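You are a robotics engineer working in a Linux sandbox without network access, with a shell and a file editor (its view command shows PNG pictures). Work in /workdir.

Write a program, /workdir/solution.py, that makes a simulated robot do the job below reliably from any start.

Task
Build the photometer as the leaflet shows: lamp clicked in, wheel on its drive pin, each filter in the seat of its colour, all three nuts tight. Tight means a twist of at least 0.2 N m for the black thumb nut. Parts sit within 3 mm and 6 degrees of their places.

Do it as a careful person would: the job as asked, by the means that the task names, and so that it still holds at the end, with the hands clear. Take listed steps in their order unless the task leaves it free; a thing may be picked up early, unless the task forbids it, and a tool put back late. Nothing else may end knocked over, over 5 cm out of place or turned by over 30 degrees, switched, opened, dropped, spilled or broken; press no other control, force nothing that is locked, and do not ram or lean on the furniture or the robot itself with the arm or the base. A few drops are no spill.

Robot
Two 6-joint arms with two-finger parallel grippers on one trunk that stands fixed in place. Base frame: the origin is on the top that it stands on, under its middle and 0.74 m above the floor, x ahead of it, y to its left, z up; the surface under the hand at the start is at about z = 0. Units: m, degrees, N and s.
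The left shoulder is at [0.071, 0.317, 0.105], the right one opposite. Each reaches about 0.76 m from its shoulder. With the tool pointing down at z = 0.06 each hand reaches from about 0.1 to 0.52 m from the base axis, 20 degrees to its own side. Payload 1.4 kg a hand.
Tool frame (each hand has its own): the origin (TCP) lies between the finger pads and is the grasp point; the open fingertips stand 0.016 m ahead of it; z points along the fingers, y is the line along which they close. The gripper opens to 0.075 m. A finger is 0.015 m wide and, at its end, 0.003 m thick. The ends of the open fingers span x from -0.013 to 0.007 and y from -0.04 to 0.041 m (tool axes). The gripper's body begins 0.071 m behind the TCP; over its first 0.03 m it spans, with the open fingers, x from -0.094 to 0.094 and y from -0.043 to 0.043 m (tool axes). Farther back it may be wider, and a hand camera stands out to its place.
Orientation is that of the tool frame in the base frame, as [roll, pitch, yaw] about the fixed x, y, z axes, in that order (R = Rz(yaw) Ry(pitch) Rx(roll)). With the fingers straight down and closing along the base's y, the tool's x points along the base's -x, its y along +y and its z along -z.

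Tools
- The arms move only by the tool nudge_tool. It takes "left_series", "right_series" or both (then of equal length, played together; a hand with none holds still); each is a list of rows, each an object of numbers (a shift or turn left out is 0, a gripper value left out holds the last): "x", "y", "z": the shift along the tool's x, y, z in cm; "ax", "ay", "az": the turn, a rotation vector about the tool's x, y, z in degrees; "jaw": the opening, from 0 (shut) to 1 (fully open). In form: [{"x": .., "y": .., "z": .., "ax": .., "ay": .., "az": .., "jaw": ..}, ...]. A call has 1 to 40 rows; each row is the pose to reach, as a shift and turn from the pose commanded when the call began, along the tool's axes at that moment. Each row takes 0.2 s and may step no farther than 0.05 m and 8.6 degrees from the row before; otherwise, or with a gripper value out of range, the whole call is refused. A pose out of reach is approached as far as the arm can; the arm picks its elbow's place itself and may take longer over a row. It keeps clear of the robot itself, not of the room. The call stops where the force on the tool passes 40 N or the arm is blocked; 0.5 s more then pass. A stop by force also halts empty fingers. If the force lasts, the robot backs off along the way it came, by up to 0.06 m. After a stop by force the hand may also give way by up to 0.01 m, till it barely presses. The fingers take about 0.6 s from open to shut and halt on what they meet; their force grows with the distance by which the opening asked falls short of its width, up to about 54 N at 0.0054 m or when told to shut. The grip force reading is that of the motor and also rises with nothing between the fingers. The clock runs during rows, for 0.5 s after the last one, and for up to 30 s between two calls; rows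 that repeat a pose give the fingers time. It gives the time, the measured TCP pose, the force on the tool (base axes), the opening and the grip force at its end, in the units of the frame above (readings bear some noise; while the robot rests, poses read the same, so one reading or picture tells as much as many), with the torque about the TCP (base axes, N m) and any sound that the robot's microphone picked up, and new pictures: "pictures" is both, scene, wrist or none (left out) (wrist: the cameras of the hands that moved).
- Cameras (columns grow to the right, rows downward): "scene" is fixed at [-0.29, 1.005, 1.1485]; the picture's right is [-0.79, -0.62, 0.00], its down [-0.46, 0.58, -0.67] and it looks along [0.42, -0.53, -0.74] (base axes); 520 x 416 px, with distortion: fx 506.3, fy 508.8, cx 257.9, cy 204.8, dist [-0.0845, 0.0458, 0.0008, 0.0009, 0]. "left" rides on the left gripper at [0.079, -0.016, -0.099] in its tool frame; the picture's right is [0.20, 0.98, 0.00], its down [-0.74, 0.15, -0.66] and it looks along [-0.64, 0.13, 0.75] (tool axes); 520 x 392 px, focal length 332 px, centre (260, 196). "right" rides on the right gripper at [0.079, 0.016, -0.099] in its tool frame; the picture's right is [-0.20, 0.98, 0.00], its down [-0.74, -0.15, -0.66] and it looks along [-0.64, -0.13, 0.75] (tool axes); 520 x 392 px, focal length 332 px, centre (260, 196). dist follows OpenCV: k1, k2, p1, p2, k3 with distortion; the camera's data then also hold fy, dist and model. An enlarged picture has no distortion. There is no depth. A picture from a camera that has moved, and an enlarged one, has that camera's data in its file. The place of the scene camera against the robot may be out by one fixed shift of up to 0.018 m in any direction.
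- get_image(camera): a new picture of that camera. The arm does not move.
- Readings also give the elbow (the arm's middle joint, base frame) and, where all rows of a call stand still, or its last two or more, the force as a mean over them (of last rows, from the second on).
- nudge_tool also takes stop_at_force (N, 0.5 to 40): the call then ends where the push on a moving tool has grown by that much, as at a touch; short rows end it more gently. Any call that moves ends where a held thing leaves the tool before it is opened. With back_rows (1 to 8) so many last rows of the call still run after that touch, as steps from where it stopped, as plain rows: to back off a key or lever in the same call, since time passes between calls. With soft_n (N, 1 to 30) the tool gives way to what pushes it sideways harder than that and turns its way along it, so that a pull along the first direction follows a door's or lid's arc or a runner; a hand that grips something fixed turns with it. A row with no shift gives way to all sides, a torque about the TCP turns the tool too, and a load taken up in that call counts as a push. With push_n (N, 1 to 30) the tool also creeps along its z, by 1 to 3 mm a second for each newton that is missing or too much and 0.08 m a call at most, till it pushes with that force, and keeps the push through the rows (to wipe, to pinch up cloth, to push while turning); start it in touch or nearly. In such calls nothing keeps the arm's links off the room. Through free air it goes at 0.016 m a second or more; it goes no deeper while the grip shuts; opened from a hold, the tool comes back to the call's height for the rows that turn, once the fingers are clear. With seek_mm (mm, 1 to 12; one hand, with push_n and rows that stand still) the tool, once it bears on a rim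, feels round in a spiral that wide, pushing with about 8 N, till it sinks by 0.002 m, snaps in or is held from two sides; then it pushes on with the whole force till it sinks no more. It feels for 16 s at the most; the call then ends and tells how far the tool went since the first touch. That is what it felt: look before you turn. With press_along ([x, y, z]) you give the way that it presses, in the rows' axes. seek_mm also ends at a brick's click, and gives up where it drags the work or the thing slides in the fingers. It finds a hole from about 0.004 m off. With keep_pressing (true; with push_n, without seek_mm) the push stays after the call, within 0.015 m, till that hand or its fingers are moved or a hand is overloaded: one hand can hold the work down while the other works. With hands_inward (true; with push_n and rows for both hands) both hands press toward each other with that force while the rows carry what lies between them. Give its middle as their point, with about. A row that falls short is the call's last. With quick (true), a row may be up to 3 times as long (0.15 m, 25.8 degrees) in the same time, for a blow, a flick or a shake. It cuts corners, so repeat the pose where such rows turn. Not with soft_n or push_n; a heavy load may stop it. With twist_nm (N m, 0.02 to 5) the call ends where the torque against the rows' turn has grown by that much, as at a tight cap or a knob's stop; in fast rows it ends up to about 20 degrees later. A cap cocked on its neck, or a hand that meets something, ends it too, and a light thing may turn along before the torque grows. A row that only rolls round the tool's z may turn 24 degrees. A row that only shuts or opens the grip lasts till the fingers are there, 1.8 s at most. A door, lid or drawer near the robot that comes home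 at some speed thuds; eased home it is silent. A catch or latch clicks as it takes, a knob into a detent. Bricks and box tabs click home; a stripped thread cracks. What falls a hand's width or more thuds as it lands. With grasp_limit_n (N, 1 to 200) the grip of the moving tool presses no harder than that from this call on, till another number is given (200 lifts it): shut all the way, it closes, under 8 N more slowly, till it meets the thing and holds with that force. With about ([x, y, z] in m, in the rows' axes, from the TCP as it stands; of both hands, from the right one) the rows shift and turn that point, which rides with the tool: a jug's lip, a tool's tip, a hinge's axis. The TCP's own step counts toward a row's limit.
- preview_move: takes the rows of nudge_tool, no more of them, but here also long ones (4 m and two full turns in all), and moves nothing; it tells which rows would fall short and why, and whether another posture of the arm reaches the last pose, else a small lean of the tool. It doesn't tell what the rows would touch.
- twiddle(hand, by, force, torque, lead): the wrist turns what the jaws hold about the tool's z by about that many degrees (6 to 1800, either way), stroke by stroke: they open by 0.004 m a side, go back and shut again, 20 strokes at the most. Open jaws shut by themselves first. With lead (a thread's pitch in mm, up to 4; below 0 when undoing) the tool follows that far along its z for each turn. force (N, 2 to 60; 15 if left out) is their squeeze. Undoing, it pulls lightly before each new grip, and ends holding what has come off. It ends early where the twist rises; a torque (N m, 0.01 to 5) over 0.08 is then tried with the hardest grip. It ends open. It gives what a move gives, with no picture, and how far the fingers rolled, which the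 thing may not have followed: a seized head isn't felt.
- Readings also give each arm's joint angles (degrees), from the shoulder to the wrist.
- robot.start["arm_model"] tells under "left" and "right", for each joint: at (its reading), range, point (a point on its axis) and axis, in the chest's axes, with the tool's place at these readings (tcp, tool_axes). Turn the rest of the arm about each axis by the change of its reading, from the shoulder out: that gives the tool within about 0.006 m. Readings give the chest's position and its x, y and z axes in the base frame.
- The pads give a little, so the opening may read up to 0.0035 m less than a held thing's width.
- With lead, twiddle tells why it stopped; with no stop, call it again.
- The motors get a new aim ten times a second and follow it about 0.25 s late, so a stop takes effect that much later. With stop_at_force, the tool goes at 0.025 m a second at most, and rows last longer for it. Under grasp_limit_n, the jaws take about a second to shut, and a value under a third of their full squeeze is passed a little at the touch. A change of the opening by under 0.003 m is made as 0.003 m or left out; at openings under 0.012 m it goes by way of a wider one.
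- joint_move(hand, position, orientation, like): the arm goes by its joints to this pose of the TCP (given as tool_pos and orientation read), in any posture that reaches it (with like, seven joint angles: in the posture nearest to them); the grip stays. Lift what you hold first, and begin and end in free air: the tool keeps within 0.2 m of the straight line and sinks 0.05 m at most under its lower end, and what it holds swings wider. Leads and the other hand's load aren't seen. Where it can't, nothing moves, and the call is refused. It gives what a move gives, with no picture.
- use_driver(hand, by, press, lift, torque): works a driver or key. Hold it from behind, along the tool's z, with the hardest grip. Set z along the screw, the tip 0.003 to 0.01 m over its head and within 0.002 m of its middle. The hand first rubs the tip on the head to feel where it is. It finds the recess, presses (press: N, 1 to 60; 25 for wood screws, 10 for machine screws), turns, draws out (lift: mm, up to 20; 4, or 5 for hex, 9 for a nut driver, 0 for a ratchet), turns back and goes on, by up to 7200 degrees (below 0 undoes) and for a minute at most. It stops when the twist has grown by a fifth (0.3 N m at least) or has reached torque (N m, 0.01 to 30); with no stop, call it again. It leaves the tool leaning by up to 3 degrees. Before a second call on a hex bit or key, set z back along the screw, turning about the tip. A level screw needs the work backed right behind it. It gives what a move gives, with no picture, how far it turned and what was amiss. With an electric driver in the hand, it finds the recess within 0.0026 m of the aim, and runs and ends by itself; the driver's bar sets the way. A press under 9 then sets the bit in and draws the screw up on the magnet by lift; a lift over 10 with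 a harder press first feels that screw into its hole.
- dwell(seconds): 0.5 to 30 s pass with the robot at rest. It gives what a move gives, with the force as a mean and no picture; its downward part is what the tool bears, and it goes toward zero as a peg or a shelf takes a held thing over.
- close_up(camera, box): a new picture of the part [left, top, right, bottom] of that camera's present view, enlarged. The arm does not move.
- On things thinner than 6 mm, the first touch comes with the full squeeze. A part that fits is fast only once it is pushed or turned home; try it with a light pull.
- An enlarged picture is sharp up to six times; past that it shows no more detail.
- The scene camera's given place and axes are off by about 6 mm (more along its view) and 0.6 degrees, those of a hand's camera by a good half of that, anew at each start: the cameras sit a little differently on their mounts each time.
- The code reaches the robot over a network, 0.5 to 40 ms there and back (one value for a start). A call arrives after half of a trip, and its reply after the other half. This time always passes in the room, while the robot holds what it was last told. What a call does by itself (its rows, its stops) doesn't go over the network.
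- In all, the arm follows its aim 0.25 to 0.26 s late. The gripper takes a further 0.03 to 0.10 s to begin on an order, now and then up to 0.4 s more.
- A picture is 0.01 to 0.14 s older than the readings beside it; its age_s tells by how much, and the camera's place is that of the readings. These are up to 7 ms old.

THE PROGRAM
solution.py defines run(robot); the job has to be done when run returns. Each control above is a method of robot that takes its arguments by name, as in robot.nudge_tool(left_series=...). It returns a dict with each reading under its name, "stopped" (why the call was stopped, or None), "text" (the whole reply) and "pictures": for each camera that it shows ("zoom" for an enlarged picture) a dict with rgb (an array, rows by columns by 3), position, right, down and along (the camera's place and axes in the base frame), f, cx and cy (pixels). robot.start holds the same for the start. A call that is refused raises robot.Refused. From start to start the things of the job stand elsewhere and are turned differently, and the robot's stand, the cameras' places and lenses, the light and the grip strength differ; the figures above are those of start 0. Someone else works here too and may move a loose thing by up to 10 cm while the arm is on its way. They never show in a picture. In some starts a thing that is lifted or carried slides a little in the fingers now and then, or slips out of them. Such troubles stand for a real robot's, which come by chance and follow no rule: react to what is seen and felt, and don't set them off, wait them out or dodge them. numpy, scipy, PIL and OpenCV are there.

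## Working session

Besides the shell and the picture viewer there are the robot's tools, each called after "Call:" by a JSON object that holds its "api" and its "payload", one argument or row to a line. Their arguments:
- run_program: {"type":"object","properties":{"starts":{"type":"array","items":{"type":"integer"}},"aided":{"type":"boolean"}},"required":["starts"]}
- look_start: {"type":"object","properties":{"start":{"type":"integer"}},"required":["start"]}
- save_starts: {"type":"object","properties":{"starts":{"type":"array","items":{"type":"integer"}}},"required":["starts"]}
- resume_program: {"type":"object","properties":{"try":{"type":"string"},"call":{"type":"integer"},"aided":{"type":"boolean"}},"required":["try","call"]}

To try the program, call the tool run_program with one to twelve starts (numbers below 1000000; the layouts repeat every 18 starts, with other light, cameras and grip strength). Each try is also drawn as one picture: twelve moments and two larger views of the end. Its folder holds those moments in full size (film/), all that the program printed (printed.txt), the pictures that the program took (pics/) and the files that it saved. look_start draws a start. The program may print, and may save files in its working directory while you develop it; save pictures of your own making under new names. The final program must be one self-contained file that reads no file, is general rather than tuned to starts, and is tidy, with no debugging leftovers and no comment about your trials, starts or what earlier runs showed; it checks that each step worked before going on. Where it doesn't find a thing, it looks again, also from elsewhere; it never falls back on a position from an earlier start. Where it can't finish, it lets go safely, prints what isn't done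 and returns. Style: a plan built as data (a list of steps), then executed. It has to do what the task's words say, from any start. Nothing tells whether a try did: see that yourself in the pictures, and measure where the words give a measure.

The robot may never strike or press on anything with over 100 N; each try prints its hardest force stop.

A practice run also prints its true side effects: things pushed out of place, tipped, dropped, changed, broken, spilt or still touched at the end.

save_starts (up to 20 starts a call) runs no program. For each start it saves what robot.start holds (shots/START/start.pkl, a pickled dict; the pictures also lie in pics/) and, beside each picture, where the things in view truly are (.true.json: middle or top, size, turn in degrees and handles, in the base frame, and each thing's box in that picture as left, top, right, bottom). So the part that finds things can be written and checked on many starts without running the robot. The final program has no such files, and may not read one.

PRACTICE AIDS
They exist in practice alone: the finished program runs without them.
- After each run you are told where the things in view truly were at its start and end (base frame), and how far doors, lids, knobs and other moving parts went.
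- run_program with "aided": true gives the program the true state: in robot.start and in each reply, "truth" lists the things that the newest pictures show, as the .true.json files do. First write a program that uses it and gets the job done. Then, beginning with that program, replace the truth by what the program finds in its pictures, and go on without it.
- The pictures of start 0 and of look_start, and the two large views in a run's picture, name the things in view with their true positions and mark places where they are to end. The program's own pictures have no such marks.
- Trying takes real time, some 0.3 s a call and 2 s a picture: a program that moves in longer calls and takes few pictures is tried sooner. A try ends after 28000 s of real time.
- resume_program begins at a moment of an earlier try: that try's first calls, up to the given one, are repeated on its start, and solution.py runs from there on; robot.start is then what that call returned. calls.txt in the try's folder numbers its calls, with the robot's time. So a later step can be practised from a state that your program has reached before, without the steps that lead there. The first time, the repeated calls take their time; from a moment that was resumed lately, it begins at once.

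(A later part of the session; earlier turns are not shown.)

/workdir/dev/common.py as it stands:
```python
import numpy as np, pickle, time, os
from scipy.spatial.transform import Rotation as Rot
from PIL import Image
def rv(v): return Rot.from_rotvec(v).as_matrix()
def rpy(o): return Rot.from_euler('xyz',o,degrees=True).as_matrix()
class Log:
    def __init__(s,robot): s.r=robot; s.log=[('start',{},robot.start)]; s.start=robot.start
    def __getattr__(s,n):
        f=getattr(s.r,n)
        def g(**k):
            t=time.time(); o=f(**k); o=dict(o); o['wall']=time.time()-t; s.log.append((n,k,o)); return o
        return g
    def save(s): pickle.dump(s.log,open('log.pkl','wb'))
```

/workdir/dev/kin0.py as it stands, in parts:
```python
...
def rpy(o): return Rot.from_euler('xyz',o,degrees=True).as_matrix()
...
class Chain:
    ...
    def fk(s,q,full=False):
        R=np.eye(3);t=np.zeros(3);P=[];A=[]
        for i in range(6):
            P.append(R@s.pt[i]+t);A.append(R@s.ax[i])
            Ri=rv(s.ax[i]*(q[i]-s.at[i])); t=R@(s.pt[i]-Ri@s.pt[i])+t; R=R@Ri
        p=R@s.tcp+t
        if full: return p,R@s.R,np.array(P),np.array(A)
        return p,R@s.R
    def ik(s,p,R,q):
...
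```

```bash
cd /workdir; cut -c1-1500 runs/005_start7/printed.txt; ls runs/005_start7/pics
```

```text
time_s: 1.2
left_tool_pos: [0.3993, 0.2959, 0.1339]
left_orientation: [-179.4, 0.4, -179.5]
left_wrist_force: [2.0, -0.7, 0.9]
left_ft_torque: [0.0, 0.0, 0.03]
left_opening: 0.075
left_grasp_force: 0.1
left_joint angles: [0.3, 24.9, 0.0, 72.0, 82.6, 89.4, 0.8]
left_elbow: [0.1909, 0.299, 0.3451]
right_tool_pos: [0.3266, -0.041, 0.1486]
right_orientation: [179.4, 14.1, -135.6]
right_wrist_force: [2.8, 2.9, 1.2]
right_ft_torque: [-0.02, 0.06, -0.05]
right_opening: 0.075
right_grasp_force: 0.1
right_joint angles: [43.9, 19.1, 0.0, 76.1, 70.7, 89.3, -0.5]
right_elbow: [0.137, -0.226, 0.3549]
chest position: [-0.0001, 0.0, 0.1048]
chest axes: [[1.0, 0.0, 0.0], [0.0, 1.0, 0.0], [0.0, 0.0, 1.0]] 1.2442543506622314
taken 0.8313336372375488 [{'name': 'white lamp diffuser', 'centre': [0.281, -0.233, 0.011], 'size': [0.026, 0.026, 0.014], 'yaw': -67.0, 'tilt': 0, 'foot_top_z': [0.004, 0.019]}, {'name': 'filter wheel', 'centre': [0.419, 0.363, 0.01], 'size': [0.132, 0.132, 0.02], 'yaw': -79.0, 'tilt': 0, 'foot_top_z': [0.0, 0.02]}, {'name': 'red colour filter', 'centre': [0.224, 0.236, 0.012], 'size': [0.02, 0.02, 0.016], 'yaw': -100.0, 'tilt': 0, 'foot_top_z': [0.004, 0.02]}, {'name': 'orange colour filter', 'centre': [0.181, 0.294, 0.012], 'size': [0.02, 0.02, 0.016], 'yaw': -100.0, 'tilt': 0, 'foot_top_z': [0.004, 0.02]}, {'name': 'yellow colour filter', 'centre': [0.241, 0.334, 0.012], 'size': [0.02, 0.02, 0.016], 'yaw': -100.0, 'tilt': 0, 'foot_top_z': [0.004, 0.02]}, {'name': 'green colour filter', 'centre': [0.164, 0.195, 0.012], 'size': [0.02, 0.02, 0.016], 'yaw': -100.0, 'tilt': 0, 'foot_top_z': [0.004, 0.02]}, {'name': 'teal colour filter', 'centre': [0.19, 0.343, 0.012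], 'size': [0.02, 0.02, 0.016], 'yaw': -100.0, 'tilt': 0, 'foot_top_z': [0.004, 0.02]}, {'name': 'blue colour filter', 'centre': [0.216, 0.186, 0.012], 'size': [0.02, 0.02, 0.016], 'yaw': -100.0, 'tilt': 0, 'foot_top_z': [0.004, 0.02]}, {'name': 'purple colour filter', 'centre': [0.173, 0.244, 0.012], 'size': [0.02, 0.02, 0.016], 'yaw': -100.0, 'tilt': 0, 'foot_top_z': [0.004, 0.02]}, {'name': 'white colour filter', 'centre': [0.232, 0.285, 0.012], 'size': [0.02, 0.02, 0.016], 'yaw': -100.0, 'tilt': 0, 'foot_top_z':
2.00 times; it has an f, cx and cy of its own 0.5320355892181396
x0.1 2.0 [0.3266, -0.0403, 0.1488] [179.7, 14.3, -135.4] [44.1, 19.1, 0.0, 76.0, 70.6, 89.5, -0.5] [0.5, 1.5, -0.1] 0.76
x0.1 2.7 [0.3264, -0.0404, 0.1486] [179.7, 14.3, -135.4] [44.1, 19.1, 0.0, 76.1, 70.6, 89.5, -0.5] [4.1, 4.4, 2.2] 0.59
x0.1 3.4 [0.3255, -0.0418, 0.1482] [179.7, 14.2, -135.4] [44.0, 18.7, 0.0, 76.7, 70.4, 89.5, -0.5] [4.6, 3.4, 2.6] 0.61
x0.1 4.1 [0.3246, -0.0426, 0.1469] [179.7, 14.2, -135.3] [44.1, 18.3, 0.0, 77.5, 70.0, 89.5, -0.6] [4.1, 4.2, 3.1] 0.59
x0.1 4.8 [0.3247, -0.0423, 0.147] [179.7, 14.3, -135.3] [44.1, 18.3, 0.0, 77.5, 69.9, 89.5, -0.6] [3.0, 2.6, 1.2] 0.66
x0.1 5.6 [0.3237, -0.0428, 0.1468] [179.7, 14.3, -135.3] [44.1, 18.1, 0.0, 77.8, 69.8, 89.5, -0.6] [3.4, 4.5, 1.8] 0.73
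x0.1 6.3 [0.3228, -0.0444, 0.1469] [179.7, 14.3, -135.3] [44.1, 17.7, 0.0, 78.3, 69.7, 89.5, -0.6] [4.7, 4.3, 2.8] 0.52
x0.1 7.0 [0.3217, -0.0448, 0.1463] [179.7, 14.2, -135.3] [44.1, 17.4, 0.0, 78.8, 69.6, 89.5, -0.6] [4.5, 4.2, 2.2] 1.17
x-0.1 7.7 [0.3232, -0.0448, 0.1473] [179.7, 14.4, -135.4] [44.0, 17.5, 0.0, 78.5, 69.6, 89.5, -0.6] [-2.6, -1.5, -3.0] 0.65
x-0.1 8.4 [0.3235, -0.0438, 0.1478] [179.7, 14.6, -135.3] [44.1, 17.6, 0.0, 78.3, 69.6, 89.5, -0.6] [-3.1, -3.3, -2.5] 0.63
x-0.1 9.1 [0.3244, -0.0433, 0.1492] [179.7, 14.8, -135.3] [44.0, 17.6, 0.0, 78.0, 69.6, 89.5, -0.6] [-3.7, -3.6, -2.9] 0.61
x-0.1 9.8 [0.3256, -0.0416, 0.1495] [179.7, 15.0, -135.3] [44.1, 17.9, 0.0, 77.4, 69.6, 89.6, -0.6] [-4.5, -3.7, -2.8] 0.57
x-0.1 10.6 [0.3274, -0.0407, 0.1511] [179.7, 15.4, -135.4] [44.0, 18.1, 0.0, 76.9, 69.6, 89.6, -0.6] [-3.7, -3.3, -3.7] 0.59
x-0.1 11.3 [0.3282, -0.0398, 0.1505] [179.7, 15.3, -135.4] [44.0, 18.4, 0.0, 76.7, 69.6, 89.6, -0.6] [-3.5, -3.8, -3.6] 0.58
x-0.1 12.0 [0.3295, -0.038, 0.1513] [179.7, 15.5, -135.3] [44.1, 18.7, 0.0, 76.0, 69.7, 89.6, -0.6] [-4.4, -3.0, -3.4] 0.59
x-0.1 12.7 [0.33, -0.0378, 0.1509] [179.7, 15.4, -135.3] [44.0, 18.9, 0.0, 75.8, 69.8, 89.6, -0.6] [-4.2, -3.1, -3.4] 1.29
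x-0.1 13.4 [0.33, -0.0378, 0.151] [179.7, 15.4, -135.3] [44.0, 18.9, 0.0, 75.8, 69.8, 89.6, -0.6] [-3.3, -3.8, -3.4] 0.68
x-0.1 14.1 [0.3318, -0.0366, 0.1513] [179.7, 15.5, -135.4] [44.0, 19.4, 0.0, 75.1, 70.0, 89.6, -0.6] [-4.0, -3.9, -3.8] 0.53
x-0.1 14.8 [0.3308, -0.0362, 0.151] [179.7, 15.4, -135.2] [44.1, 19.4, 0.0, 75.1, 70.0, 89.6, -0.6] [-2.5, -3.8, -1.8] 0.6
x-0.1 15.6 [0.3325, -0.0354, 0.1517] [179.7, 15.5, -135.3] [44.0, 19.8, 0.0, 74.5, 70.2, 89.6, -0.6] [-4.2, -4.4, -4.0] 0.59
x-0.1 16.3 [0.333, -0.035, 0.1515] [179.7, 15.5, -135.3] [44.0, 20.0, 0.0, 74.3, 70.3, 89.6, -0.6] [-4.2, -4.0, -3.8] 0.52
x-0.1 17.0 [0.334, -0.0341, 0.1525] [179.7, 15.6, -135.3] [44.0, 20.2, 0.0, 73.8, 70.5, 89.6, -0.6] [-4.3, -2.8, -3.9] 0.52
x-0.1 17.7 [0.3347, -0.0339, 0.1519] [179.7, 15.5, -135.4] [44.0, 20.5, 0.0, 73.5, 70.6, 89.6, -0.6] [-4.9, -3.5, -3.8] 0.63
x-0.1 18.4 [0.3352, -0.0335, 0.1515] [179.7, 15.4, -135.4] [44.0, 20.7, 0.0, 73.3, 70.6, 89.6, -0.6] [-4.4, -5.4, -2.7] 1.24
x0.1 19.1 [0.335, -0.0332, 0.1515] [179.7, 15.3, -135.3] [44.0, 20.7, 0.0, 73.2, 70.7, 89.6, -0.6] [1.8, 2.0, 1.4] 0.65
x0.1 19.8 [0.3336, -0.0347, 0.1497] [179.7, 14.9, -135.3] [44.0, 20.7, 0.0, 73.8, 70.7, 89.6, -0.6] [3.7, 4.5, 2.5] 0.53
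x0.1 20.6 [0.3333, -0.0349, 0.1502] [179.7, 15.0, -135.3] [44.0, 20.5, 0.0, 73.8, 70.7, 89.6, -0.6] [4.7, 3.4, 2.1] 0.66
x0.1 21.3 [0.3324, -0.0363, 0.1502] [179.7, 14.9, -135.4] [44.0, 20.1, 0.0, 74.3, 70.7, 89.6, -0.7] [4.3, 4.7, 2.1] 0.65
x0.1 22.0 [0.3323, -0.0363, 0.1502] [179.7, 14.9, -135.4] [44.0, 20.1, 0.0, 74.3, 70.7, 89.6, -0.7] [4.3, 5.0, 1.6] 0.63
x0.1 22.7 [0.3305, -0.0379, 0.1491] [179.7, 14.5, -135.3] [44.0, 19.9, 0.0, 74.9, 70.7, 89.6, -0.7] [4.9, 4.2, 2.3] 0.64
x0.1 23.4 [0.3289, -0.0391, 0.1489] [179.7, 14.4, -135.3] [44.0, 19.5, 0.0, 75.4, 70.7, 89.6, -0.7] [5.3, 4.1, 2.0] 0.64
x0.1 24.1 [0.3279, -0.0397, 0.1487] [179.7, 14.3, -135.3] [44.1, 19.4, 0.0, 75.7, 70.6, 89.6, -0.7] [3.7, 4.1, 2.2] 1.25
y0.1 24.8 [0.3275, -0.0397, 0.1492] [179.7, 14.4, -135.2] [44.1, 19.2, 0.0, 75.8, 70.6, 89.6, -0.7] [3.7, 2.6, 2.9] 0.56
y0.1 25.6 [0.3271, -0.0393, 0.1492] [179.7, 14.4, -135.1] [44.2, 19.2, 0.0, 75.8, 70.6, 89.6, -0.6] [1.0, 0.7, 0.4] 0.44
y0.1 26.3 [0.3259, -0.0383, 0.1491] [179.8, 14.4, -134.9] [44.4, 19.2, 0.0, 75.8, 70.6, 89.6, -0.6] [-0.2, -1.8, -1.6] 0.55
y0.1 27.0 [0.3253, -0.0377, 0.149] [179.8, 14.4, -134.8] [44.6, 19.2, 0.0, 75.8, 70.6, 89.7, -0.6] [-0.5, -1.5, -0.8] 0.53
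y0.1 27.7 [0.3251, -0.0371, 0.1491] [179.9, 14.4, -134.7] [44.7, 19.2, 0.0, 75.8, 70.6, 89.7, -0.6] [-0.7, -1.0, -1.1] 0.54
y0.1 28.4 [0.3241, -0.0364, 0.1494] [179.9, 14.4, -134.6] [44.9, 19.1, 0.0, 75.8, 70.6, 89.8, -0.5] [3.1, 1.4, 1.7] 0.54
y0.1 29.1 [0.3241, -0.0365, 0.1494] [179.9, 14.4, -134.6] [44.9, 19.1, 0.0, 75.8, 70.6, 89.8, -0.5] [3.3, 2.2, 1.9] 0.55
y0.1 29.8 [0.3226, -0.0351, 0.1494] [179.9, 14.4, -134.5] [45.2, 19.1, 0.0, 75.8, 70.6, 89.8, -0.3] [1.2, 1.0, -0.2] 1.36
y-0.1 30.6 [0.3232, -0.0355, 0.1494] [179.9, 14.4, -134.7] [45.1, 19.1, 0.0, 75.8, 70.6, 89.8, -0.2] [1.8, 1.6, 1.0] 0.7
y-0.1 31.3 [0.3242, -0.0365, 0.1495] [179.9, 14.4, -134.8] [44.9, 19.2, 0.0, 75.8, 70.6, 89.8, -0.3] [-4.0, -2.0, -3.7] 0.73
y-0.1 32.0 [0.325, -0.0366, 0.1497] [179.9, 14.5, -134.9] [44.8, 19.2, 0.0, 75.7, 70.6, 89.8, -0.3] [-4.2, -2.3, -3.7] 0.62
y-0.1 32.7 [0.3259, -0.0379, 0.1499] [179.9, 14.5, -135.1] [44.6, 19.2, 0.0, 75.7, 70.6, 89.8, -0.3] [1.6, 2.6, 0.5] 0.64
y-0.1 33.4 [0.3262, -0.0381, 0.1498] [179.9, 14.5, -135.2] [44.5, 19.2, 0.0, 75.7, 70.6, 89.8, -0.3] [2.1, 2.5, 2.2] 0.62
y-0.1 34.1 [0.3264, -0.0384, 0.1499] [179.9, 14.5, -135.2] [44.5, 19.2, 0.0, 75.7, 70.6, 89.8, -0.3] [-0.6, 1.5, 0.4] 0.64
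y-0.1 34.8 [0.3268, -0.0395, 0.1492] [179.9, 14.4, -135.3] [44.3, 19.1, 0.0, 75.9, 70.6, 89.8, -0.4] [2.9, 3.9, 2.2] 1.28
y-0.1 35.6 [0.3281, -0.0409, 0.1493] [-180.0, 14.4, -135.4] [44.0, 19.2, 0.0, 75.8, 70.6, 89.8, -0.6] [0.4, 0.1, 0.3] 0.7
y-0.1 36.3 [0.3281, -0.0412, 0.1483] [-180.0, 14.3, -135.3] [44.0, 19.1, 0.0, 76.0, 70.5, 89.8, -0.7] [2.9, 3.0, 2.0] 0.69
y-0.1 37.0 [0.3293, -0.0432, 0.1481] [180.0, 14.2, -135.4] [43.7, 19.1, 0.0, 76.2, 70.5, 89.8, -0.9] [3.8, 4.7, 2.1] 0.7
y-0.1 37.7 [0.3294, -0.0433, 0.1481] [180.0, 14.2, -135.4] [43.7, 19.0, 0.0, 76.2, 70.5, 89.8, -0.9] [3.3, 3.8, 2.4] 0.68
y-0.1 38.4 [0.3303, -0.0441, 0.1483] [-179.9, 14.3, -135.4] [43.5, 19.1, 0.0, 76.1, 70.5, 89.8, -1.1] [-0.5, 0.4, -1.8] 0.7
y-0.1 39.1 [0.3307, -0.0445, 0.1485] [-179.9, 14.3, -135.4] [43.4, 19.1, 0.0, 76.1, 70.5, 89.8, -1.2] [-0.3, 0.6, -1.7] 0.66
y-0.1 39.8 [0.3329, -0.0449, 0.15] [-179.9, 14.7, -135.4] [43.1, 19.1, 0.0, 75.7, 70.5, 89.8, -1.4] [-1.8, -1.6, -3.3] 0.66
y-0.1 40.6 [0.3341, -0.0459, 0.1501] [-179.8, 14.6, -135.4] [42.9, 19.1, 0.0, 75.7, 70.5, 89.8, -1.6] [3.2, 3.1, 3.5] 1.15
y-0.1 41.3 [0.3346, -0.0471, 0.1494] [-179.8, 14.5, -135.4] [42.8, 19.1, 0.0, 75.9, 70.5, 89.8, -1.8] [3.0, 3.2, 2.9] 0.55
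y0.1 42.0 [0.3341, -0.0468, 0.1492] [-179.8, 14.5, -135.3] [42.8, 19.1, 0.0, 75.9, 70.5, 89.8, -1.8] [2.5, 2.2, 2.1] 0.55
y0.1 42.7 [0.3336, -0.046, 0.1492] [-179.8, 14.5, -135.2] [43.0, 19.1, 0.0, 75.9, 70.5, 89.8, -1.8] [0.4, -0.3, -0.6] 0.69
y0.1 43.4 [0.3331, -0.0454, 0.1495] [-179.7, 14.5, -135.0] [43.1, 19.1, 0.0, 75.9, 70.5, 89.8, -1.8] [-1.2, -2.7, -0.6] 0.63
y0.1 44.1 [0.3324, -0.0447, 0.1494] [-179.7, 14.5, -134.9] [43.3, 19.1, 0.0, 75.9, 70.5, 89.8, -1.8] [0.9, 0.2, 0.2] 0.65
y0.1 44.8 [0.3316, -0.0439, 0.1496] [-179.7, 14.5, -134.7] [43.4, 19.1, 0.0, 75.9, 70.5, 89.8, -1.8] [-0.7, -1.7, -1.1] 0.64
y0.1 45.6 [0.3312, -0.0428, 0.1499] [-179.7, 14.6, -134.6] [43.6, 19.1, 0.0, 75.8, 70.5, 89.8, -1.8] [-2.5, -3.3, -1.8] 0.55
y0.1 46.3 [0.33, -0.0418, 0.1498] [-179.8, 14.7, -134.6] [43.8, 19.1, 0.0, 75.8, 70.5, 89.8, -1.6] [1.2, 1.4, -0.2] 1.25
y0.1 47.0 [0.3297, -0.0416, 0.1499] [-179.8, 14.7, -134.6] [43.8, 19.0, 0.0, 75.8, 70.5, 89.8, -1.5] [1.3, 1.2, 1.5] 0.62
z0.1 47.7 [0.3289, -0.0409, 0.1495] [-179.8, 14.6, -134.6] [44.0, 19.1, 0.0, 75.9, 70.5, 89.8, -1.4] [1.1, 0.6, 0.4] 0.62
z0.1 48.4 [0.3291, -0.0408, 0.1494] [-179.8, 14.6, -134.6] [44.0, 19.1, 0.0, 75.9, 70.4, 89.8, -1.4] [1.1, 0.7, 1.8] 0.6
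z0.1 49.1 [0.3293, -0.0406, 0.1485] [-179.8, 14.6, -134.6] [44.0, 19.1, 0.0, 76.1, 70.2, 89.8, -1.4] [-0.1, 0.8, 2.7] 0.58
z0.1 49.8 [0.3298, -0.0403, 0.148] [-179.8, 14.7, -134.6] [44.0, 19.1, 0.0, 76.2, 70.0, 89.8, -1.4] [0.6, 0.1, 2.2] 0.56
z0.1 50.6 [0.33, -0.04, 0.1476] [-179.8, 14.7, -134.6] [44.0, 19.1, 0.0, 76.2, 69.9, 89.8, -1.4] [0.5, -0.8, 1.8] 0.63
z0.1 51.3 [0.3292, -0.0405, 0.1452] [-179.8, 14.5, -134.6] [44.0, 19.1, 0.0, 76.8, 69.6, 89.8, -1.3] [1.9, 1.3, 2.7] 0.68
z0.1 52.0 [0.3294, -0.0404, 0.1448] [-179.8, 14.5, -134.6] [44.0, 19.1, 0.0, 76.9, 69.5, 89.8, -1.3] [0.7, 1.4, 2.5] 1.3
z0.1 52.7 [0.33, -0.0402, 0.143] [-179.8, 14.6, -134.6] [44.0, 19.1, 0.0, 77.3, 69.0, 89.8, -1.3] [-0.2, -1.0, 1.3] 0.63
z-0.1 53.4 [0.3302, -0.0398, 0.1429] [-179.8, 14.6, -134.6] [44.0, 19.1, 0.0, 77.3, 68.9, 89.8, -1.3] [-3.0, -3.6, -2.3] 0.67
z-0.1 54.1 [0.3313, -0.0399, 0.144] [-179.8, 14.8, -134.7] [43.9, 19.2, 0.0, 77.1, 68.9, 89.8, -1.4] [-3.7, -3.7, -2.8] 0.57
z-0.1 54.8 [0.3313, -0.0399, 0.1443] [-179.8, 14.9, -134.7] [43.9, 19.1, 0.0, 77.1, 68.9, 89.8, -1.4] [-2.1, -0.6, -1.6] 0.72
z-0.1 55.6 [0.3315, -0.0384, 0.1461] [-179.8, 15.2, -134.6] [44.0, 19.1, 0.0, 76.7, 69.0, 89.8, -1.3] [-3.0, -4.3, -2.0] 0.73
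z-0.1 56.3 [0.3321, -0.0386, 0.1465] [-179.8, 15.3, -134.7] [43.9, 19.1, 0.0, 76.5, 69.1, 89.8, -1.4] [-2.8, -3.3, -3.2] 0.6
z-0.1 57.0 [0.3316, -0.0385, 0.1477] [-179.8, 15.3, -134.6] [44.0, 19.1, 0.0, 76.2, 69.4, 89.8, -1.4] [-1.5, -3.2, -2.9] 0.63
z-0.1 57.7 [0.3315, -0.0389, 0.1478] [-179.8, 15.2, -134.6] [44.0, 19.1, 0.0, 76.2, 69.4, 89.8, -1.4] [-1.4, -1.9, -2.7] 1.2
z-0.1 58.4 [0.331, -0.0393, 0.1485] [-179.8, 15.1, -134.6] [44.0, 19.1, 0.0, 76.1, 69.7, 89.8, -1.4] [-1.0, -1.2, -2.7] 0.64
z-0.1 59.1 [0.3315, -0.0395, 0.1496] [-179.8, 15.3, -134.7] [43.9, 19.1, 0.0, 75.9, 69.8, 89.8, -1.4] [-2.6, -2.3, -2.9] 0.64
z-0.1 59.8 [0.331, -0.039, 0.1505] [-179.8, 15.2, -134.6] [44.0, 19.1, 0.0, 75.6, 70.0, 89.8, -1.4] [-2.0, -1.8, -2.6] 0.64
z-0.1 60.6 [0.3308, -0.0394, 0.1514] [-179.8, 15.2, -134.6] [44.0, 19.1, 0.0, 75.5, 70.3, 89.8, -1.4] [-2.2, -1.6, -2.5] 0.6
z-0.1 61.3 [0.3306, -0.0399, 0.1516] [-179.8, 15.1, -134.7] [43.9, 19.1, 0.0, 75.5, 70.4, 89.8, -1.4] [-0.2, -0.4, -2.2] 0.63
z-0.1 62.0 [0.3303, -0.0406, 0.1523] [-179.8, 15.0, -134.7] [43.9, 19.1, 0.0, 75.3, 70.6, 89.8, -1.4] [-1.0, -0.4, -3.4] 0.6
z-0.1 62.7 [0.331, -0.041, 0.1535] [-179.8, 15.1, -134.7] [43.8, 19.1, 0.0, 75.0, 70.8, 89.8, -1.4] [-0.7, -1.7, -3.4] 0.6
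z-0.1 63.4 [0.3302, -0.0404, 0.1547] [-179.8, 15.1, -134.7] [43.9, 19.1, 0.0, 74.7, 71.1, 89.8, -1.4] [0.2, -1.4, -1.9] 1.22
z-0.1 64.1 [0.3303, -0.0407, 0.1548] [-179.8, 15.1, -134.7] [43.9, 19.0, 0.0, 74.8, 71.2, 89.8, -1.4] [2.5, 1.5, -0.3] 0.53
z0.1 64.8 [0.3302, -0.0407, 0.1549] [-179.8, 15.1, -134.7] [43.9, 19.0, 0.0, 74.8, 71.2, 89.8, -1.4] [1.8, 1.1, -1.1] 0.63
z0.1 65.6 [0.3297, -0.0401, 0.1547] [-179.8, 15.0, -134.6] [44.0, 19.1, 0.0, 74.7, 71.2, 89.8, -1.4] [-1.2, -1.1, -2.6] 0.52
z0.1 66.3 [0.3295, -0.0402, 0.1548] [-179.8, 15.0, -134.6] [44.0, 19.1, 0.0, 74.8, 71.1, 89.8, -1.4] [3.2, 1.8, 1.8] 0.54
z0.1 67.0 [0.3291, -0.041, 0.1532] [-179.8, 14.7, -134.6] [44.0, 19.0, 0.0, 75.1, 71.1, 89.8, -1.3] [3.6, 1.8, 2.3] 0.52
z0.1 67.7 [0.3284, -0.0417, 0.1517] [-179.8, 14.5, -134.6] [44.0, 19.0, 0.0, 75.4, 71.1, 89.8, -1.3] [2.8, 2.4, 2.3] 0.6
z0.1 68.4 [0.3282, -0.042, 0.1514] [-179.8, 14.4, -134.6] [44.0, 19.0, 0.0, 75.5, 71.1, 89.8, -1.3] [3.3, 2.9, 1.9] 0.55
z0.1 69.1 [0.3282, -0.0418, 0.1513] [-179.8, 14.4, -134.6] [44.0, 19.0, 0.0, 75.5, 71.1, 89.8, -1.3] [2.2, 1.9, 1.9] 1.29
z0.1 69.8 [0.3282, -0.0416, 0.1505] [-179.8, 14.4, -134.6] [44.0, 19.0, 0.0, 75.7, 70.8, 89.8, -1.3] [3.2, 1.8, 2.7] 0.56
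dwell 75.3 [0.3282, -0.0415, 0.1503] [-179.8, 14.4, -134.6] [44.0, 19.0, 0.0, 75.7, 70.8, 89.8, -1.3] [0.7, 0.6, 1.5] 3.43
000_left.json
000_left.png
000_right.json
000_right.png
000_scene.json
000_scene.png
002_right.json
002_right.png
003_zoom.json
003_zoom.png
004_scene.json
004_scene.png
```

```bash
cd /workdir; cat > dev/mont.py <<'E'
import sys
from PIL import Image
def mont(files,out,cols=3,scale=1.0):
    ims=[Image.open(f).convert('RGB') if isinstance(f,str) else Image.fromarray(f) for f in files]
    w=max(i.size[0] for i in ims); h=max(i.size[1] for i in ims)
    cols=min(cols,len(ims)); rows=(len(ims)+cols-1)//cols
    W=Image.new('RGB',(w*cols,h*rows))
    for k,i in enumerate(ims): W.paste(i,((k%cols)*w,(k//cols)*h))
    if scale!=1: W=W.resize((int(W.size[0]*scale),int(W.size[1]*scale)),Image.LANCZOS)
    W.save(out)
if __name__=='__main__': mont(sys.argv[3:],sys.argv[1],int(sys.argv[2]))
E
cd runs/005_start7/pics; python3 /workdir/dev/mont.py /workdir/v/a.png 3 002_right.png 003_zoom.png 004_scene.png; cd ..; python3 -c "
import pickle
L=pickle.load(open('log.pkl','rb'))
for t in L[2][2]['truth']:
    if 'colour' not in t['name']: print(t)
"
```

```text
{'name': 'white lamp diffuser', 'centre': [0.281, -0.233, 0.011], 'size': [0.026, 0.026, 0.014], 'yaw': -67.0, 'tilt': 0, 'foot_top_z': [0.004, 0.019]}
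{'name': 'filter wheel', 'centre': [0.419, 0.363, 0.01], 'size': [0.132, 0.132, 0.02], 'yaw': -79.0, 'tilt': 0, 'foot_top_z': [0.0, 0.02]}
{'name': 'spacer tube', 'centre': [0.3, -0.279, 0.028], 'size': [0.018, 0.017, 0.048], 'yaw': -67.0, 'tilt': 0, 'foot_top_z': [0.004, 0.052]}
{'name': 'spacer tube', 'centre': [0.32, -0.325, 0.028], 'size': [0.018, 0.017, 0.048], 'yaw': -67.0, 'tilt': 0, 'foot_top_z': [0.004, 0.052]}
{'name': 'blue vial bridge', 'centre': [0.439, 0.014, 0.012], 'size': [0.038, 0.16, 0.024], 'yaw': 23.0, 'tilt': 0, 'foot_top_z': [0.0, 0.024]}
{'name': 'brown standard vial', 'centre': [0.404, -0.113, 0.027], 'size': [0.032, 0.032, 0.053], 'yaw': -6.0, 'tilt': 0, 'foot_top_z': [0.0, 0.053]}
{'name': 'black sensor hood', 'centre': [0.162, 0.438, 0.031], 'size': [0.046, 0.046, 0.062], 'yaw': 1.0, 'tilt': 0, 'foot_top_z': [0.0, 0.062]}
{'name': 'brass lamp plug', 'centre': [0.213, -0.207, 0.012], 'size': [0.018, 0.018, 0.016], 'yaw': -67.0, 'tilt': 0, 'foot_top_z': [0.004, 0.02]}
```

View /workdir/v/a.png

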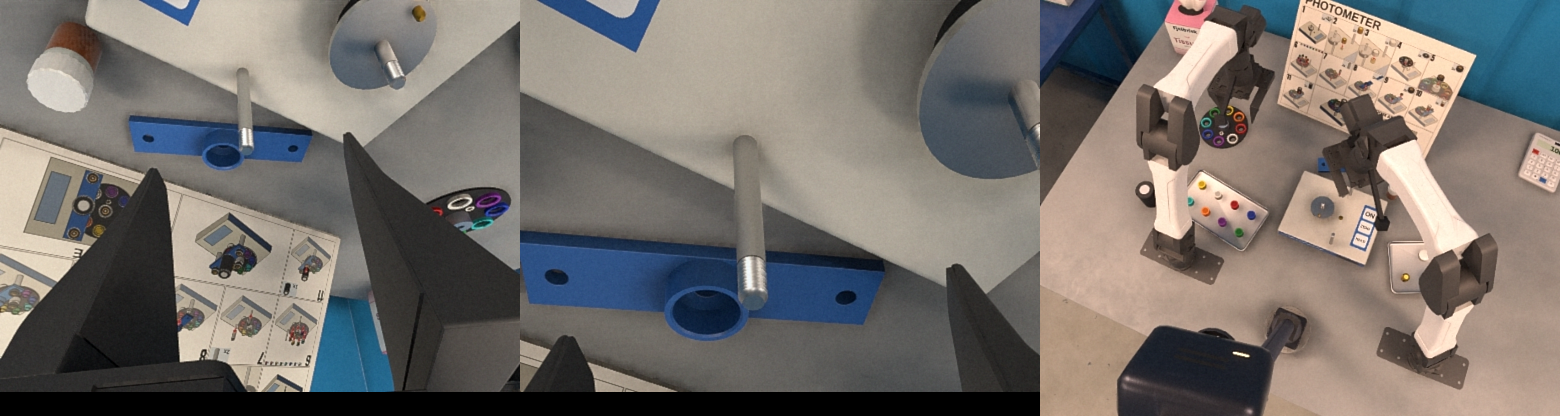

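```bash
cd /workdir; python3 -c "
import sys; sys.path.insert(0,'dev')
from kin0 import *
from mont import mont
np.set_printoptions(precision=4,suppress=True,linewidth=170)
ims=[]
for s in range(18):
  d=pickle.load(open(f'shots/{s}/start.pkl','rb'))
  for h in ['left','right']:
    p=d['pictures'][h]; R=rpy(d[h+'_orientation']); t=np.array(d[h+'_tool_pos'])
    if s<7: print(s,h,R.T@(p['position']-t),R.T@p['along'],R.T@p['right'],p['f'],p['cx'],p['cy'],p.get('dist'))
    if s<10: ims.append(p['rgb'])
mont(ims,'v/a.png',5,0.6)
"
```

```text
0 left [ 0.0788 -0.0177 -0.0997] [-0.6442  0.1336  0.7531] [0.2035 0.979  0.0004] 331.6 260.0 196.0 None
0 right [ 0.0786  0.0177 -0.0998] [-0.6431 -0.1336  0.7541] [-0.2026  0.9793  0.0006] 331.6 260.0 196.0 None
1 left [ 0.0797 -0.0176 -0.0998] [-0.643   0.1325  0.7543] [0.2019 0.9794 0.0001] 331.6 260.0 196.0 None
1 right [ 0.0777  0.017  -0.0996] [-0.6426 -0.1332  0.7546] [-0.2034  0.9791 -0.0004] 331.6 260.0 196.0 None
2 left [ 0.0774 -0.0172 -0.0998] [-0.6429  0.1344  0.754 ] [ 0.2042  0.9789 -0.0003] 331.6 260.0 196.0 None
2 right [ 0.0799  0.0178 -0.0997] [-0.644  -0.132   0.7536] [-0.2019  0.9794 -0.001 ] 331.6 260.0 196.0 None
3 left [ 0.0776 -0.0156 -0.0997] [-0.643   0.1326  0.7542] [0.2025 0.9794 0.0004] 331.6 260.0 196.0 None
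3 right [ 0.0809  0.0161 -0.0997] [-0.642  -0.1337  0.755 ] [-0.2031  0.9791  0.0007] 331.6 260.0 196.0 None
4 left [ 0.0785 -0.0152 -0.0997] [-0.6429  0.1342  0.7542] [ 0.2035  0.979  -0.0009] 331.6 260.0 196.0 None
4 right [ 0.0801  0.0155 -0.0996] [-0.6427 -0.1328  0.7546] [-0.203   0.9791 -0.0005] 331.6 260.0 196.0 None
5 left [ 0.0795 -0.0179 -0.1001] [-0.6434  0.1337  0.7538] [ 0.2032  0.979  -0.0003] 331.6 260.0 196.0 None
5 right [ 0.0778  0.0175 -0.0998] [-0.6426 -0.1326  0.7547] [-0.2024  0.9793 -0.0003] 331.6 260.0 196.0 None
6 left [ 0.0788 -0.0182 -0.0998] [-0.6432  0.1323  0.7542] [0.2019 0.9794 0.0005] 331.6 260.0 196.0 None
6 right [ 0.0784  0.0184 -0.0998] [-0.642  -0.134   0.7549] [-0.2043  0.9789  0.    ] 331.6 260.0 196.0 None
```

View /workdir/v/a.png

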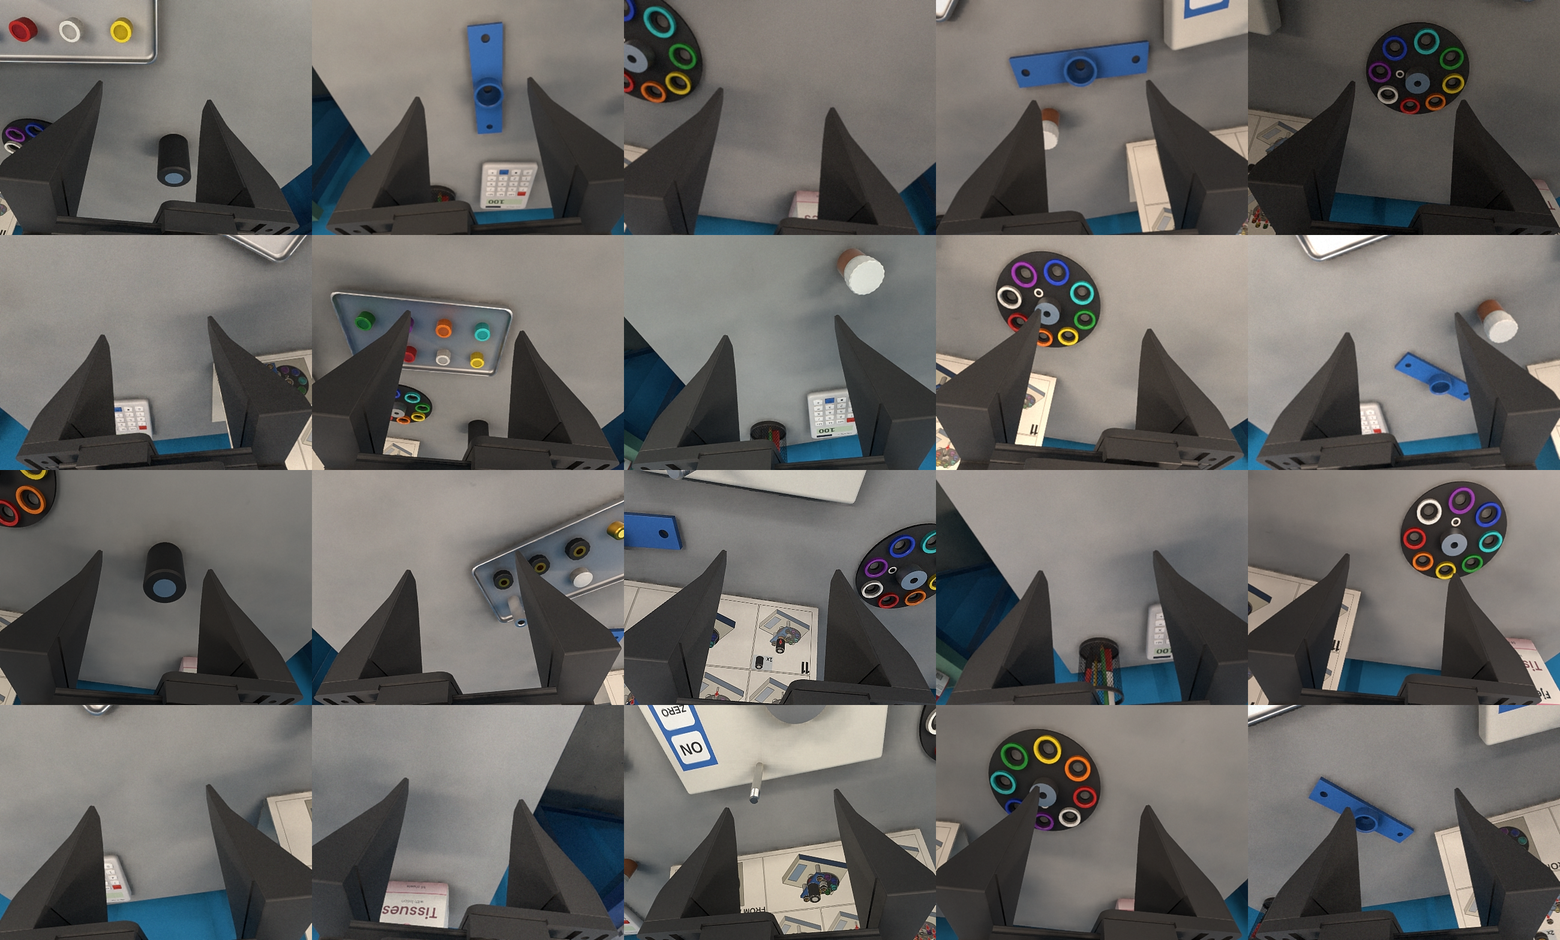

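```bash
cd /workdir; python3 -c "
import sys; sys.path.insert(0,'dev')
from kin0 import *
np.set_printoptions(precision=2,suppress=True,linewidth=170)
L=pickle.load(open('runs/005_start7/log.pkl','rb'))
c=Chain(L[0][2]['arm_model']['right'])
p=np.array([.33,-.04,.15]);R=rpy([180,15,-135]);q=c.at
k=0
for n,a,o in L[1:]:
    if n=='nudge_tool':
        r=a['right_series'][-1]; p=p+R@np.array([r.get(x,0) for x in 'xyz'])/100
    if n in('nudge_tool','joint_move'):
        qr=np.radians(o['right_joint angles'])[J]
        qc,_=c.ik(p,R,qr); qa,_=c.ik(np.array(o['right_tool_pos']),rpy(o['right_orientation']),qr)
        k+=1
        if k%3==1: print(np.degrees(qc),np.degrees(qa-qc),1000*(o['right_tool_pos']-p),1000*(c.fk(qr)[0]-o['right_tool_pos']))
"
```

```text
[43.91 19.   75.91 70.1  89.72 -1.05] [-0.01  0.13  0.09  0.69 -0.44  0.57] [-3.4 -1.  -1.4] [ 0.04 -0.08 -0.26]
[43.9  18.28 77.06 69.67 89.72 -1.05] [ 0.16  0.41 -0.37  0.76 -0.15  0.54] [-2.45  0.25 -1.02] [ 0.23 -0.06 -0.11]
[43.9  17.56 78.2  69.26 89.71 -1.06] [ 0.25  0.5  -0.34  0.54 -0.15  0.53] [-2.2   1.3  -1.65] [0.28 0.03 0.01]
[43.89 17.32 78.57 69.13 89.71 -1.07] [ 0.08  0.24 -0.15  0.52 -0.17  0.47] [-2.02 -0.02 -0.89] [-0.31  0.08 -0.05]
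[43.9  18.03 77.44 69.54 89.71 -1.06] [ 0.17 -0.08 -0.02  0.1  -0.18  0.46] [-1.67  1.13  0.54] [0.13 0.12 0.47]
[43.91 18.76 76.3  69.95 89.72 -1.05] [ 0.14  0.02 -0.35 -0.17 -0.19  0.43] [0.18 2.68 1.56] [-0.02  0.16  0.31]
[43.92 19.49 75.13 70.39 89.72 -1.04] [ 0.04 -0.07 -0.04 -0.39 -0.19  0.43] [0.43 2.03 0.78] [-0.08  0.01  0.08]
[43.93 20.23 73.94 70.84 89.72 -1.03] [ 0.08 -0.32  0.43 -0.61 -0.2   0.37] [-0.42  1.58  0.21] [ 0.19 -0.17 -0.22]
[43.93 20.99 72.73 71.29 89.72 -1.03] [ 0.01 -0.32  0.6  -0.68 -0.2   0.4 ] [-0.26  1.04 -0.57] [ 0.    0.27 -0.04]
[43.93 20.24 73.94 70.83 89.72 -1.03] [ 0.06  0.23 -0.06 -0.17 -0.21  0.35] [-0.12  1.68 -1.09] [0.22 0.05 0.14]
[43.92 19.49 75.13 70.39 89.72 -1.04] [ 0.04  0.45 -0.32  0.37 -0.21  0.33] [-0.87  0.73 -1.42] [-0.07 -0.04 -0.14]
[44.07 19.   75.92 70.1  89.76 -0.9 ] [ 0.02  0.22 -0.15  0.54 -0.24  0.21] [-1.79 -0.41 -0.8 ] [ 0.08 -0.09 -0.06]
[44.52 18.99 75.93 70.09 89.88 -0.45] [ 0.06  0.18 -0.05  0.48 -0.23 -0.14] [-1.87 -0.53 -1.  ] [0.15 0.08 0.14]
[44.98 18.99 75.93 70.09 89.99 -0.01] [-0.1   0.19 -0.16  0.57 -0.22 -0.48] [-0.95 -1.45 -0.6 ] [0.07 0.06 0.36]
[44.83 18.99 75.93 70.09 89.96 -0.16] [ 0.04  0.21 -0.22  0.6  -0.14 -0.15] [-1.56 -0.74 -0.5 ] [-0.09  0.23 -0.36]
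[44.37 18.99 75.92 70.09 89.84 -0.6 ] [ 0.11  0.19 -0.24  0.55 -0.02  0.3 ] [-1.68 -0.22 -0.2 ] [ 0.    0.23 -0.19]
[43.91 19.   75.91 70.1  89.72 -1.05] [ 0.11  0.12 -0.04  0.52  0.14  0.49] [-1.9 -0.9 -0.7] [ 0.28  0.28 -0.16]
[43.45 19.02 75.89 70.11 89.6  -1.49] [0.16 0.09 0.26 0.45 0.16 0.54] [-2.72 -1.18 -1.9 ] [-0.34  0.3   0.44]
[43.   19.04 75.86 70.12 89.48 -1.93] [ 0.11 -0.04  0.03  0.3   0.24  0.5 ] [-1.34 -0.66  0.  ] [0.47 0.07 0.25]
[42.84 19.05 75.84 70.12 89.44 -2.08] [-0.02  0.03  0.11  0.35  0.29  0.26] [-0.85 -1.85 -0.8 ] [ 0.29 -0.17  0.12]
[43.3  19.03 75.88 70.11 89.56 -1.64] [-0.02  0.1  -0.04  0.43  0.28 -0.12] [-0.43 -1.87 -0.6 ] [-0.23  0.12 -0.08]
[43.76 19.01 75.9  70.1  89.68 -1.2 ] [ 0.05 -0.01  0.04  0.27  0.12 -0.34] [-0.71 -1.09 -0.2 ] [ 0.08 -0.06 -0.01]
[43.91 19.06 76.28 69.67 89.72 -1.05] [ 0.1   0.04 -0.39  0.75  0.13 -0.29] [-1.27 -1.17  1.33] [ 0.02  0.04 -0.05]
[43.92 19.15 76.83 69.04 89.72 -1.04] [ 0.09  0.08 -0.68  0.9   0.13 -0.3 ] [-0.92 -0.92  2.43] [-0.13 -0.04  0.51]
[43.92 19.24 77.36 68.41 89.72 -1.04] [ 0.07 -0.1  -0.06  0.56  0.12 -0.33] [-1.46 -1.66  0.73] [-0.32  0.09  0.25]
[43.92 19.15 76.83 69.04 89.72 -1.04] [-0.04  0.    0.19 -0.09  0.11 -0.33] [ 0.38 -0.82 -0.87] [-0.27  0.07 -0.08]
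[43.91 19.06 76.28 69.67 89.72 -1.04] [ 0.08  0.08  0.01 -0.39  0.11 -0.31] [ 1.23  1.13 -0.37] [-0.2  -0.06  0.59]
[43.91 18.98 75.72 70.31 89.72 -1.05] [-0.02  0.04  0.28 -0.63  0.11 -0.31] [ 1.68  0.68 -1.37] [-0.09  0.03 -0.05]
[43.91 18.9  75.16 70.95 89.72 -1.05] [ 0.04  0.18  0.29 -0.57  0.13 -0.25] [ 1.33  0.83 -2.26] [-0.   -0.35 -0.38]
[43.91 18.84 74.57 71.6  89.72 -1.05] [ 0.03  0.21  0.2  -0.51  0.13 -0.26] [ 1.48  0.88 -2.06] [0.28 0.04 0.03]
[43.91 18.86 74.77 71.38 89.72 -1.05] [ 0.11  0.26 -0.09 -0.17  0.13 -0.28] [ 0.8  1.  -1.1] [ 0.02 -0.08 -0.  ]
[43.91 18.93 75.34 70.74 89.72 -1.05] [ 0.08  0.09  0.12  0.29  0.13 -0.31] [-1.05 -1.15 -1.2 ] [-0.26  0.1   0.38]
[43.91 19.   75.91 70.1  89.72 -1.05] [ 0.11  0.06 -0.23  0.77  0.14 -0.28] [-1.8 -1.6  0.5] [0.1  0.15 0.28]
```

```bash
cd /workdir; cat > dev/x0.py <<'E'
import sys; sys.path.insert(0,'/workdir/dev')
from common import *
from kin0 import Chain,J
DOWN=np.diag([-1.,1,-1])
def ori(head,tilt=0,side=0): return rv([0,0,np.radians(head)])@rv([0,-np.radians(tilt),0])@rv([np.radians(side),0,0])@DOWN
def eul(R): return Rot.from_matrix(R).as_euler('xyz',degrees=True).tolist()
class Arm:
    def __init__(s,r,h):
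        s.r=r;s.h=h;s.c=Chain(r.start['arm_model'][h]);s.up(r.start);s.cp=s.p.copy();s.cR=s.R.copy()
        s.sh=np.array([.06,.3 if h=='left' else -.3])
    def up(s,o):
        s.o=o;s.p=np.array(o[s.h+'_tool_pos']);s.R=rpy(o[s.h+'_orientation']);s.q=np.radians(o[s.h+'_joint angles'])[J]
        s.F=np.array(o[s.h+'_wrist_force']);s.open=o[s.h+'_opening'];return o
    def ok(s,p,R,m=3):
        az=np.arctan2(p[1]-s.sh[1],p[0]-s.sh[0]); q0=np.radians([0,20,80,70,90,0]); q0[0]=az*s.c.ax[0,2]
        q,e=s.c.ik(np.array(p),R,q0); m=np.radians(m)
        return e<1e-4 and (q>s.c.rng[:,0]+m).all() and (q<s.c.rng[:,1]-m).all() and q[2]>np.radians(15)
    def rows(s,p,R,jaw=None,step=.025,ang=6,n=None):
        d=s.cR.T@(np.array(p)-s.cp); w=Rot.from_matrix(s.cR.T@R).as_rotvec(degrees=True)
        n=n or max(1,int(np.ceil(max(np.linalg.norm(d)/step,np.linalg.norm(w)/ang))))
        return [dict(zip(['x','y','z','ax','ay','az'],map(float,np.r_[100*d,w]*k/n)),**({} if jaw is None else {'jaw':jaw})) for k in range(1,n+1)]
    def go(s,p,R,jaw=None,step=.025,ang=6,n=None,hold=0,**k):
        rows=s.rows(p,R,jaw,step,ang,n); rows+=[rows[-1]]*hold
        o=s.up(s.r.nudge_tool(**{s.h+'_series':rows},**k)); s.cp=np.array(p,float);s.cR=R
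        if o['stopped']: print('stopped',o['stopped']); s.cp=s.p.copy(); s.cR=s.R.copy()
        return o
    def zoom(s,box): return s.r.close_up(camera=s.h,box=[int(b) for b in box])['pictures']['zoom']
    def img(s): return s.r.get_image(camera=s.h)['pictures'][s.h]
def proj(pic,P):
    d=np.atleast_2d(P)-pic['position']; z=d@pic['along']
    return np.c_[pic['cx']+pic['f']*(d@pic['right'])/z,pic['cy']+pic['f']*(d@pic['down'])/z]
E
cat > solution.py <<'E'
import sys; sys.path.insert(0,'/workdir/dev')
from x0 import *
def run(robot):
    r=Log(robot)
    try:
        T={t['name']:np.array(t['centre']) for t in robot.start['truth']}
        B=np.array([.285,0,.03]); rng=np.random.default_rng(0)
        for h,az,n in [('right',53,16),('left',-53,10)]:
            a=Arm(r,h); home=(a.p.copy(),a.R.copy())
            a.go(a.p+[-.08,0,.02],a.R)
            for roll in np.linspace(-105,105,n):
                for k in range(200):
                    head=az+roll; R=ori(head,rng.uniform(-12,15),rng.uniform(-15,15))
                    look=R@np.array([-.40,0,.91]); z=rng.uniform(.135,.19); cam=np.array([0,0,z])+R@[.079,0,-.099]
                    c=B+np.r_[rng.uniform(-.03,.03,2),0]-look*(cam[2]-B[2])/-look[2]; p=c-R@[.079,0,-.099]
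                    if a.ok(p,R): break
                else: print('none',roll); continue
                a.go(p,R,hold=2); a.img()
                for y in (0,125):
                    for x in (0,173,346): a.zoom([x,y,x+174,y+131])
            a.go(home[0]+[-.08,0,.02],home[1])
            for name in (['brass lamp plug','white lamp diffuser','spacer tube','nut','brown standard vial','blue vial bridge'] if h=='right' else ['filter wheel','red colour filter','white colour filter','black sensor hood']):
                P=T[name] if name!='nut' else np.array([.254,-.299,.012])
                az2=np.degrees(np.arctan2(*(P[:2]-a.sh)[::-1]))
                for roll,tilt in [(-40,0),(40,20)]:
                    R=ori(az2+roll,tilt); p=P*[1,1,2]+[0,0,.04+(.02 if 'wheel' in name or 'bridge' in name else 0)]
                    if tilt: p=p-R[:,0]*0.01
                    if not a.ok(p,R): print('skip',name,roll); continue
                    a.go([a.cp[0],a.cp[1],.13],a.cR); a.go([p[0],p[1],.13],R); a.go(p,R,hold=2)
                    pic=a.img(); u=proj(pic,P)[0]; w=260 if 'wheel' in name or 'bridge' in name else 180 if 'hood' in name or 'vial' in name or 'spacer' in name else 110
                    u=np.clip(u,[w/2,w*.377],[520-w/2,392-w*.377])
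                    z=a.zoom([u[0]-w/2,u[1]-w*.377,u[0]+w/2,u[1]+w*.377]); Image.fromarray(z['rgb']).save(f"p_{name.replace(' ','_')}_{tilt}.png")
            a.go([a.cp[0],a.cp[1],.13],a.cR); a.go(*home)
            for jaw in (1,.7,.4,.25,.1,0):
                a.go(*home,jaw=jaw,hold=4); a.img(); a.zoom([150,90,370,256])
            a.go(*home,jaw=1,hold=3)
    finally: r.save()
E
```

```text
(no output)
```

Call:
{"api": "run_program", "payload": {
  "starts": [7],
  "aided": true
}}

```text
start 7: the program ran to its end; ended at 205 s after 349 calls; force stops 0; side effects: none; picture: runs/006_start7/film.png
truly, at the start (base frame, m): white lamp diffuser middle [0.281, -0.233, 0.011], turned -67.0 degrees; filter wheel middle [0.419, 0.363, 0.01], turned -79.0 degrees; red colour filter middle [0.224, 0.236, 0.012], turned -100.0 degrees; orange colour filter middle [0.181, 0.294, 0.012], turned -100.0 degrees; yellow colour filter middle [0.241, 0.334, 0.012], turned -100.0 degrees; green colour filter middle [0.164, 0.195, 0.012], turned -100.0 degrees; teal colour filter middle [0.19, 0.343, 0.012], turned -100.0 degrees; blue colour filter middle [0.216, 0.186, 0.012], turned -100.0 degrees; purple colour filter middle [0.173, 0.244, 0.012], turned -100.0 degrees; white colour filter middle [0.232, 0.285, 0.012], turned -100.0 degrees; spacer tube middle [0.3, -0.279, 0.028], turned -67.0 degrees; spacer tube middle [0.32, -0.325, 0.028], turned -67.0 degrees; blue vial bridge middle [0.439, 0.014, 0.012], turned 23.0 degrees; brown standard vial middle [0.404, -0.113, 0.027], turned -6.0 degrees; black sensor hood middle [0.162, 0.438, 0.031], turned 1.0 degrees; brass lamp plug middle [0.213, -0.207, 0.012], turned -67.0 degrees
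truly, at the end (base frame, m): white lamp diffuser middle [0.281, -0.233, 0.011], turned -67.0 degrees; filter wheel middle [0.419, 0.363, 0.01], turned -79.0 degrees; red colour filter middle [0.224, 0.236, 0.012], turned -100.0 degrees; orange colour filter middle [0.181, 0.294, 0.012], turned -100.0 degrees; yellow colour filter middle [0.241, 0.334, 0.012], turned -100.0 degrees; green colour filter middle [0.164, 0.195, 0.012], turned -100.0 degrees; teal colour filter middle [0.19, 0.343, 0.012], turned -100.0 degrees; blue colour filter middle [0.216, 0.186, 0.012], turned -100.0 degrees; purple colour filter middle [0.173, 0.244, 0.012], turned -100.0 degrees; white colour filter middle [0.232, 0.285, 0.012], turned -100.0 degrees; spacer tube middle [0.3, -0.279, 0.028], turned -67.0 degrees; spacer tube middle [0.32, -0.325, 0.028], turned -67.0 degrees; blue vial bridge middle [0.439, 0.014, 0.012], turned 23.0 degrees; brown standard vial middle [0.404, -0.113, 0.027], turned -6.0 degrees; black sensor hood middle [0.182, 0.518, 0.031], turned 3.0 degrees; brass lamp plug middle [0.213, -0.207, 0.012], turned -67.0 degrees
skip blue vial bridge -40
```

```bash
cd /workdir; cd runs/006_start7; cat printed.txt; ls p_*; python3 /workdir/dev/mont.py /workdir/v/a.png 4 p_brass* p_white* p_spacer* p_nut* p_red*;  python3 /workdir/dev/mont.py /workdir/v/b.png 4 p_filter* p_blue* p_brown* p_black*
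```

```text
skip blue vial bridge -40
p_black_sensor_hood_0.png
p_black_sensor_hood_20.png
p_blue_vial_bridge_20.png
p_brass_lamp_plug_0.png
p_brass_lamp_plug_20.png
p_brown_standard_vial_0.png
p_brown_standard_vial_20.png
p_filter_wheel_0.png
p_filter_wheel_20.png
p_nut_0.png
p_nut_20.png
p_red_colour_filter_0.png
p_red_colour_filter_20.png
p_spacer_tube_0.png
p_spacer_tube_20.png
p_white_colour_filter_0.png
p_white_colour_filter_20.png
p_white_lamp_diffuser_0.png
p_white_lamp_diffuser_20.png
```

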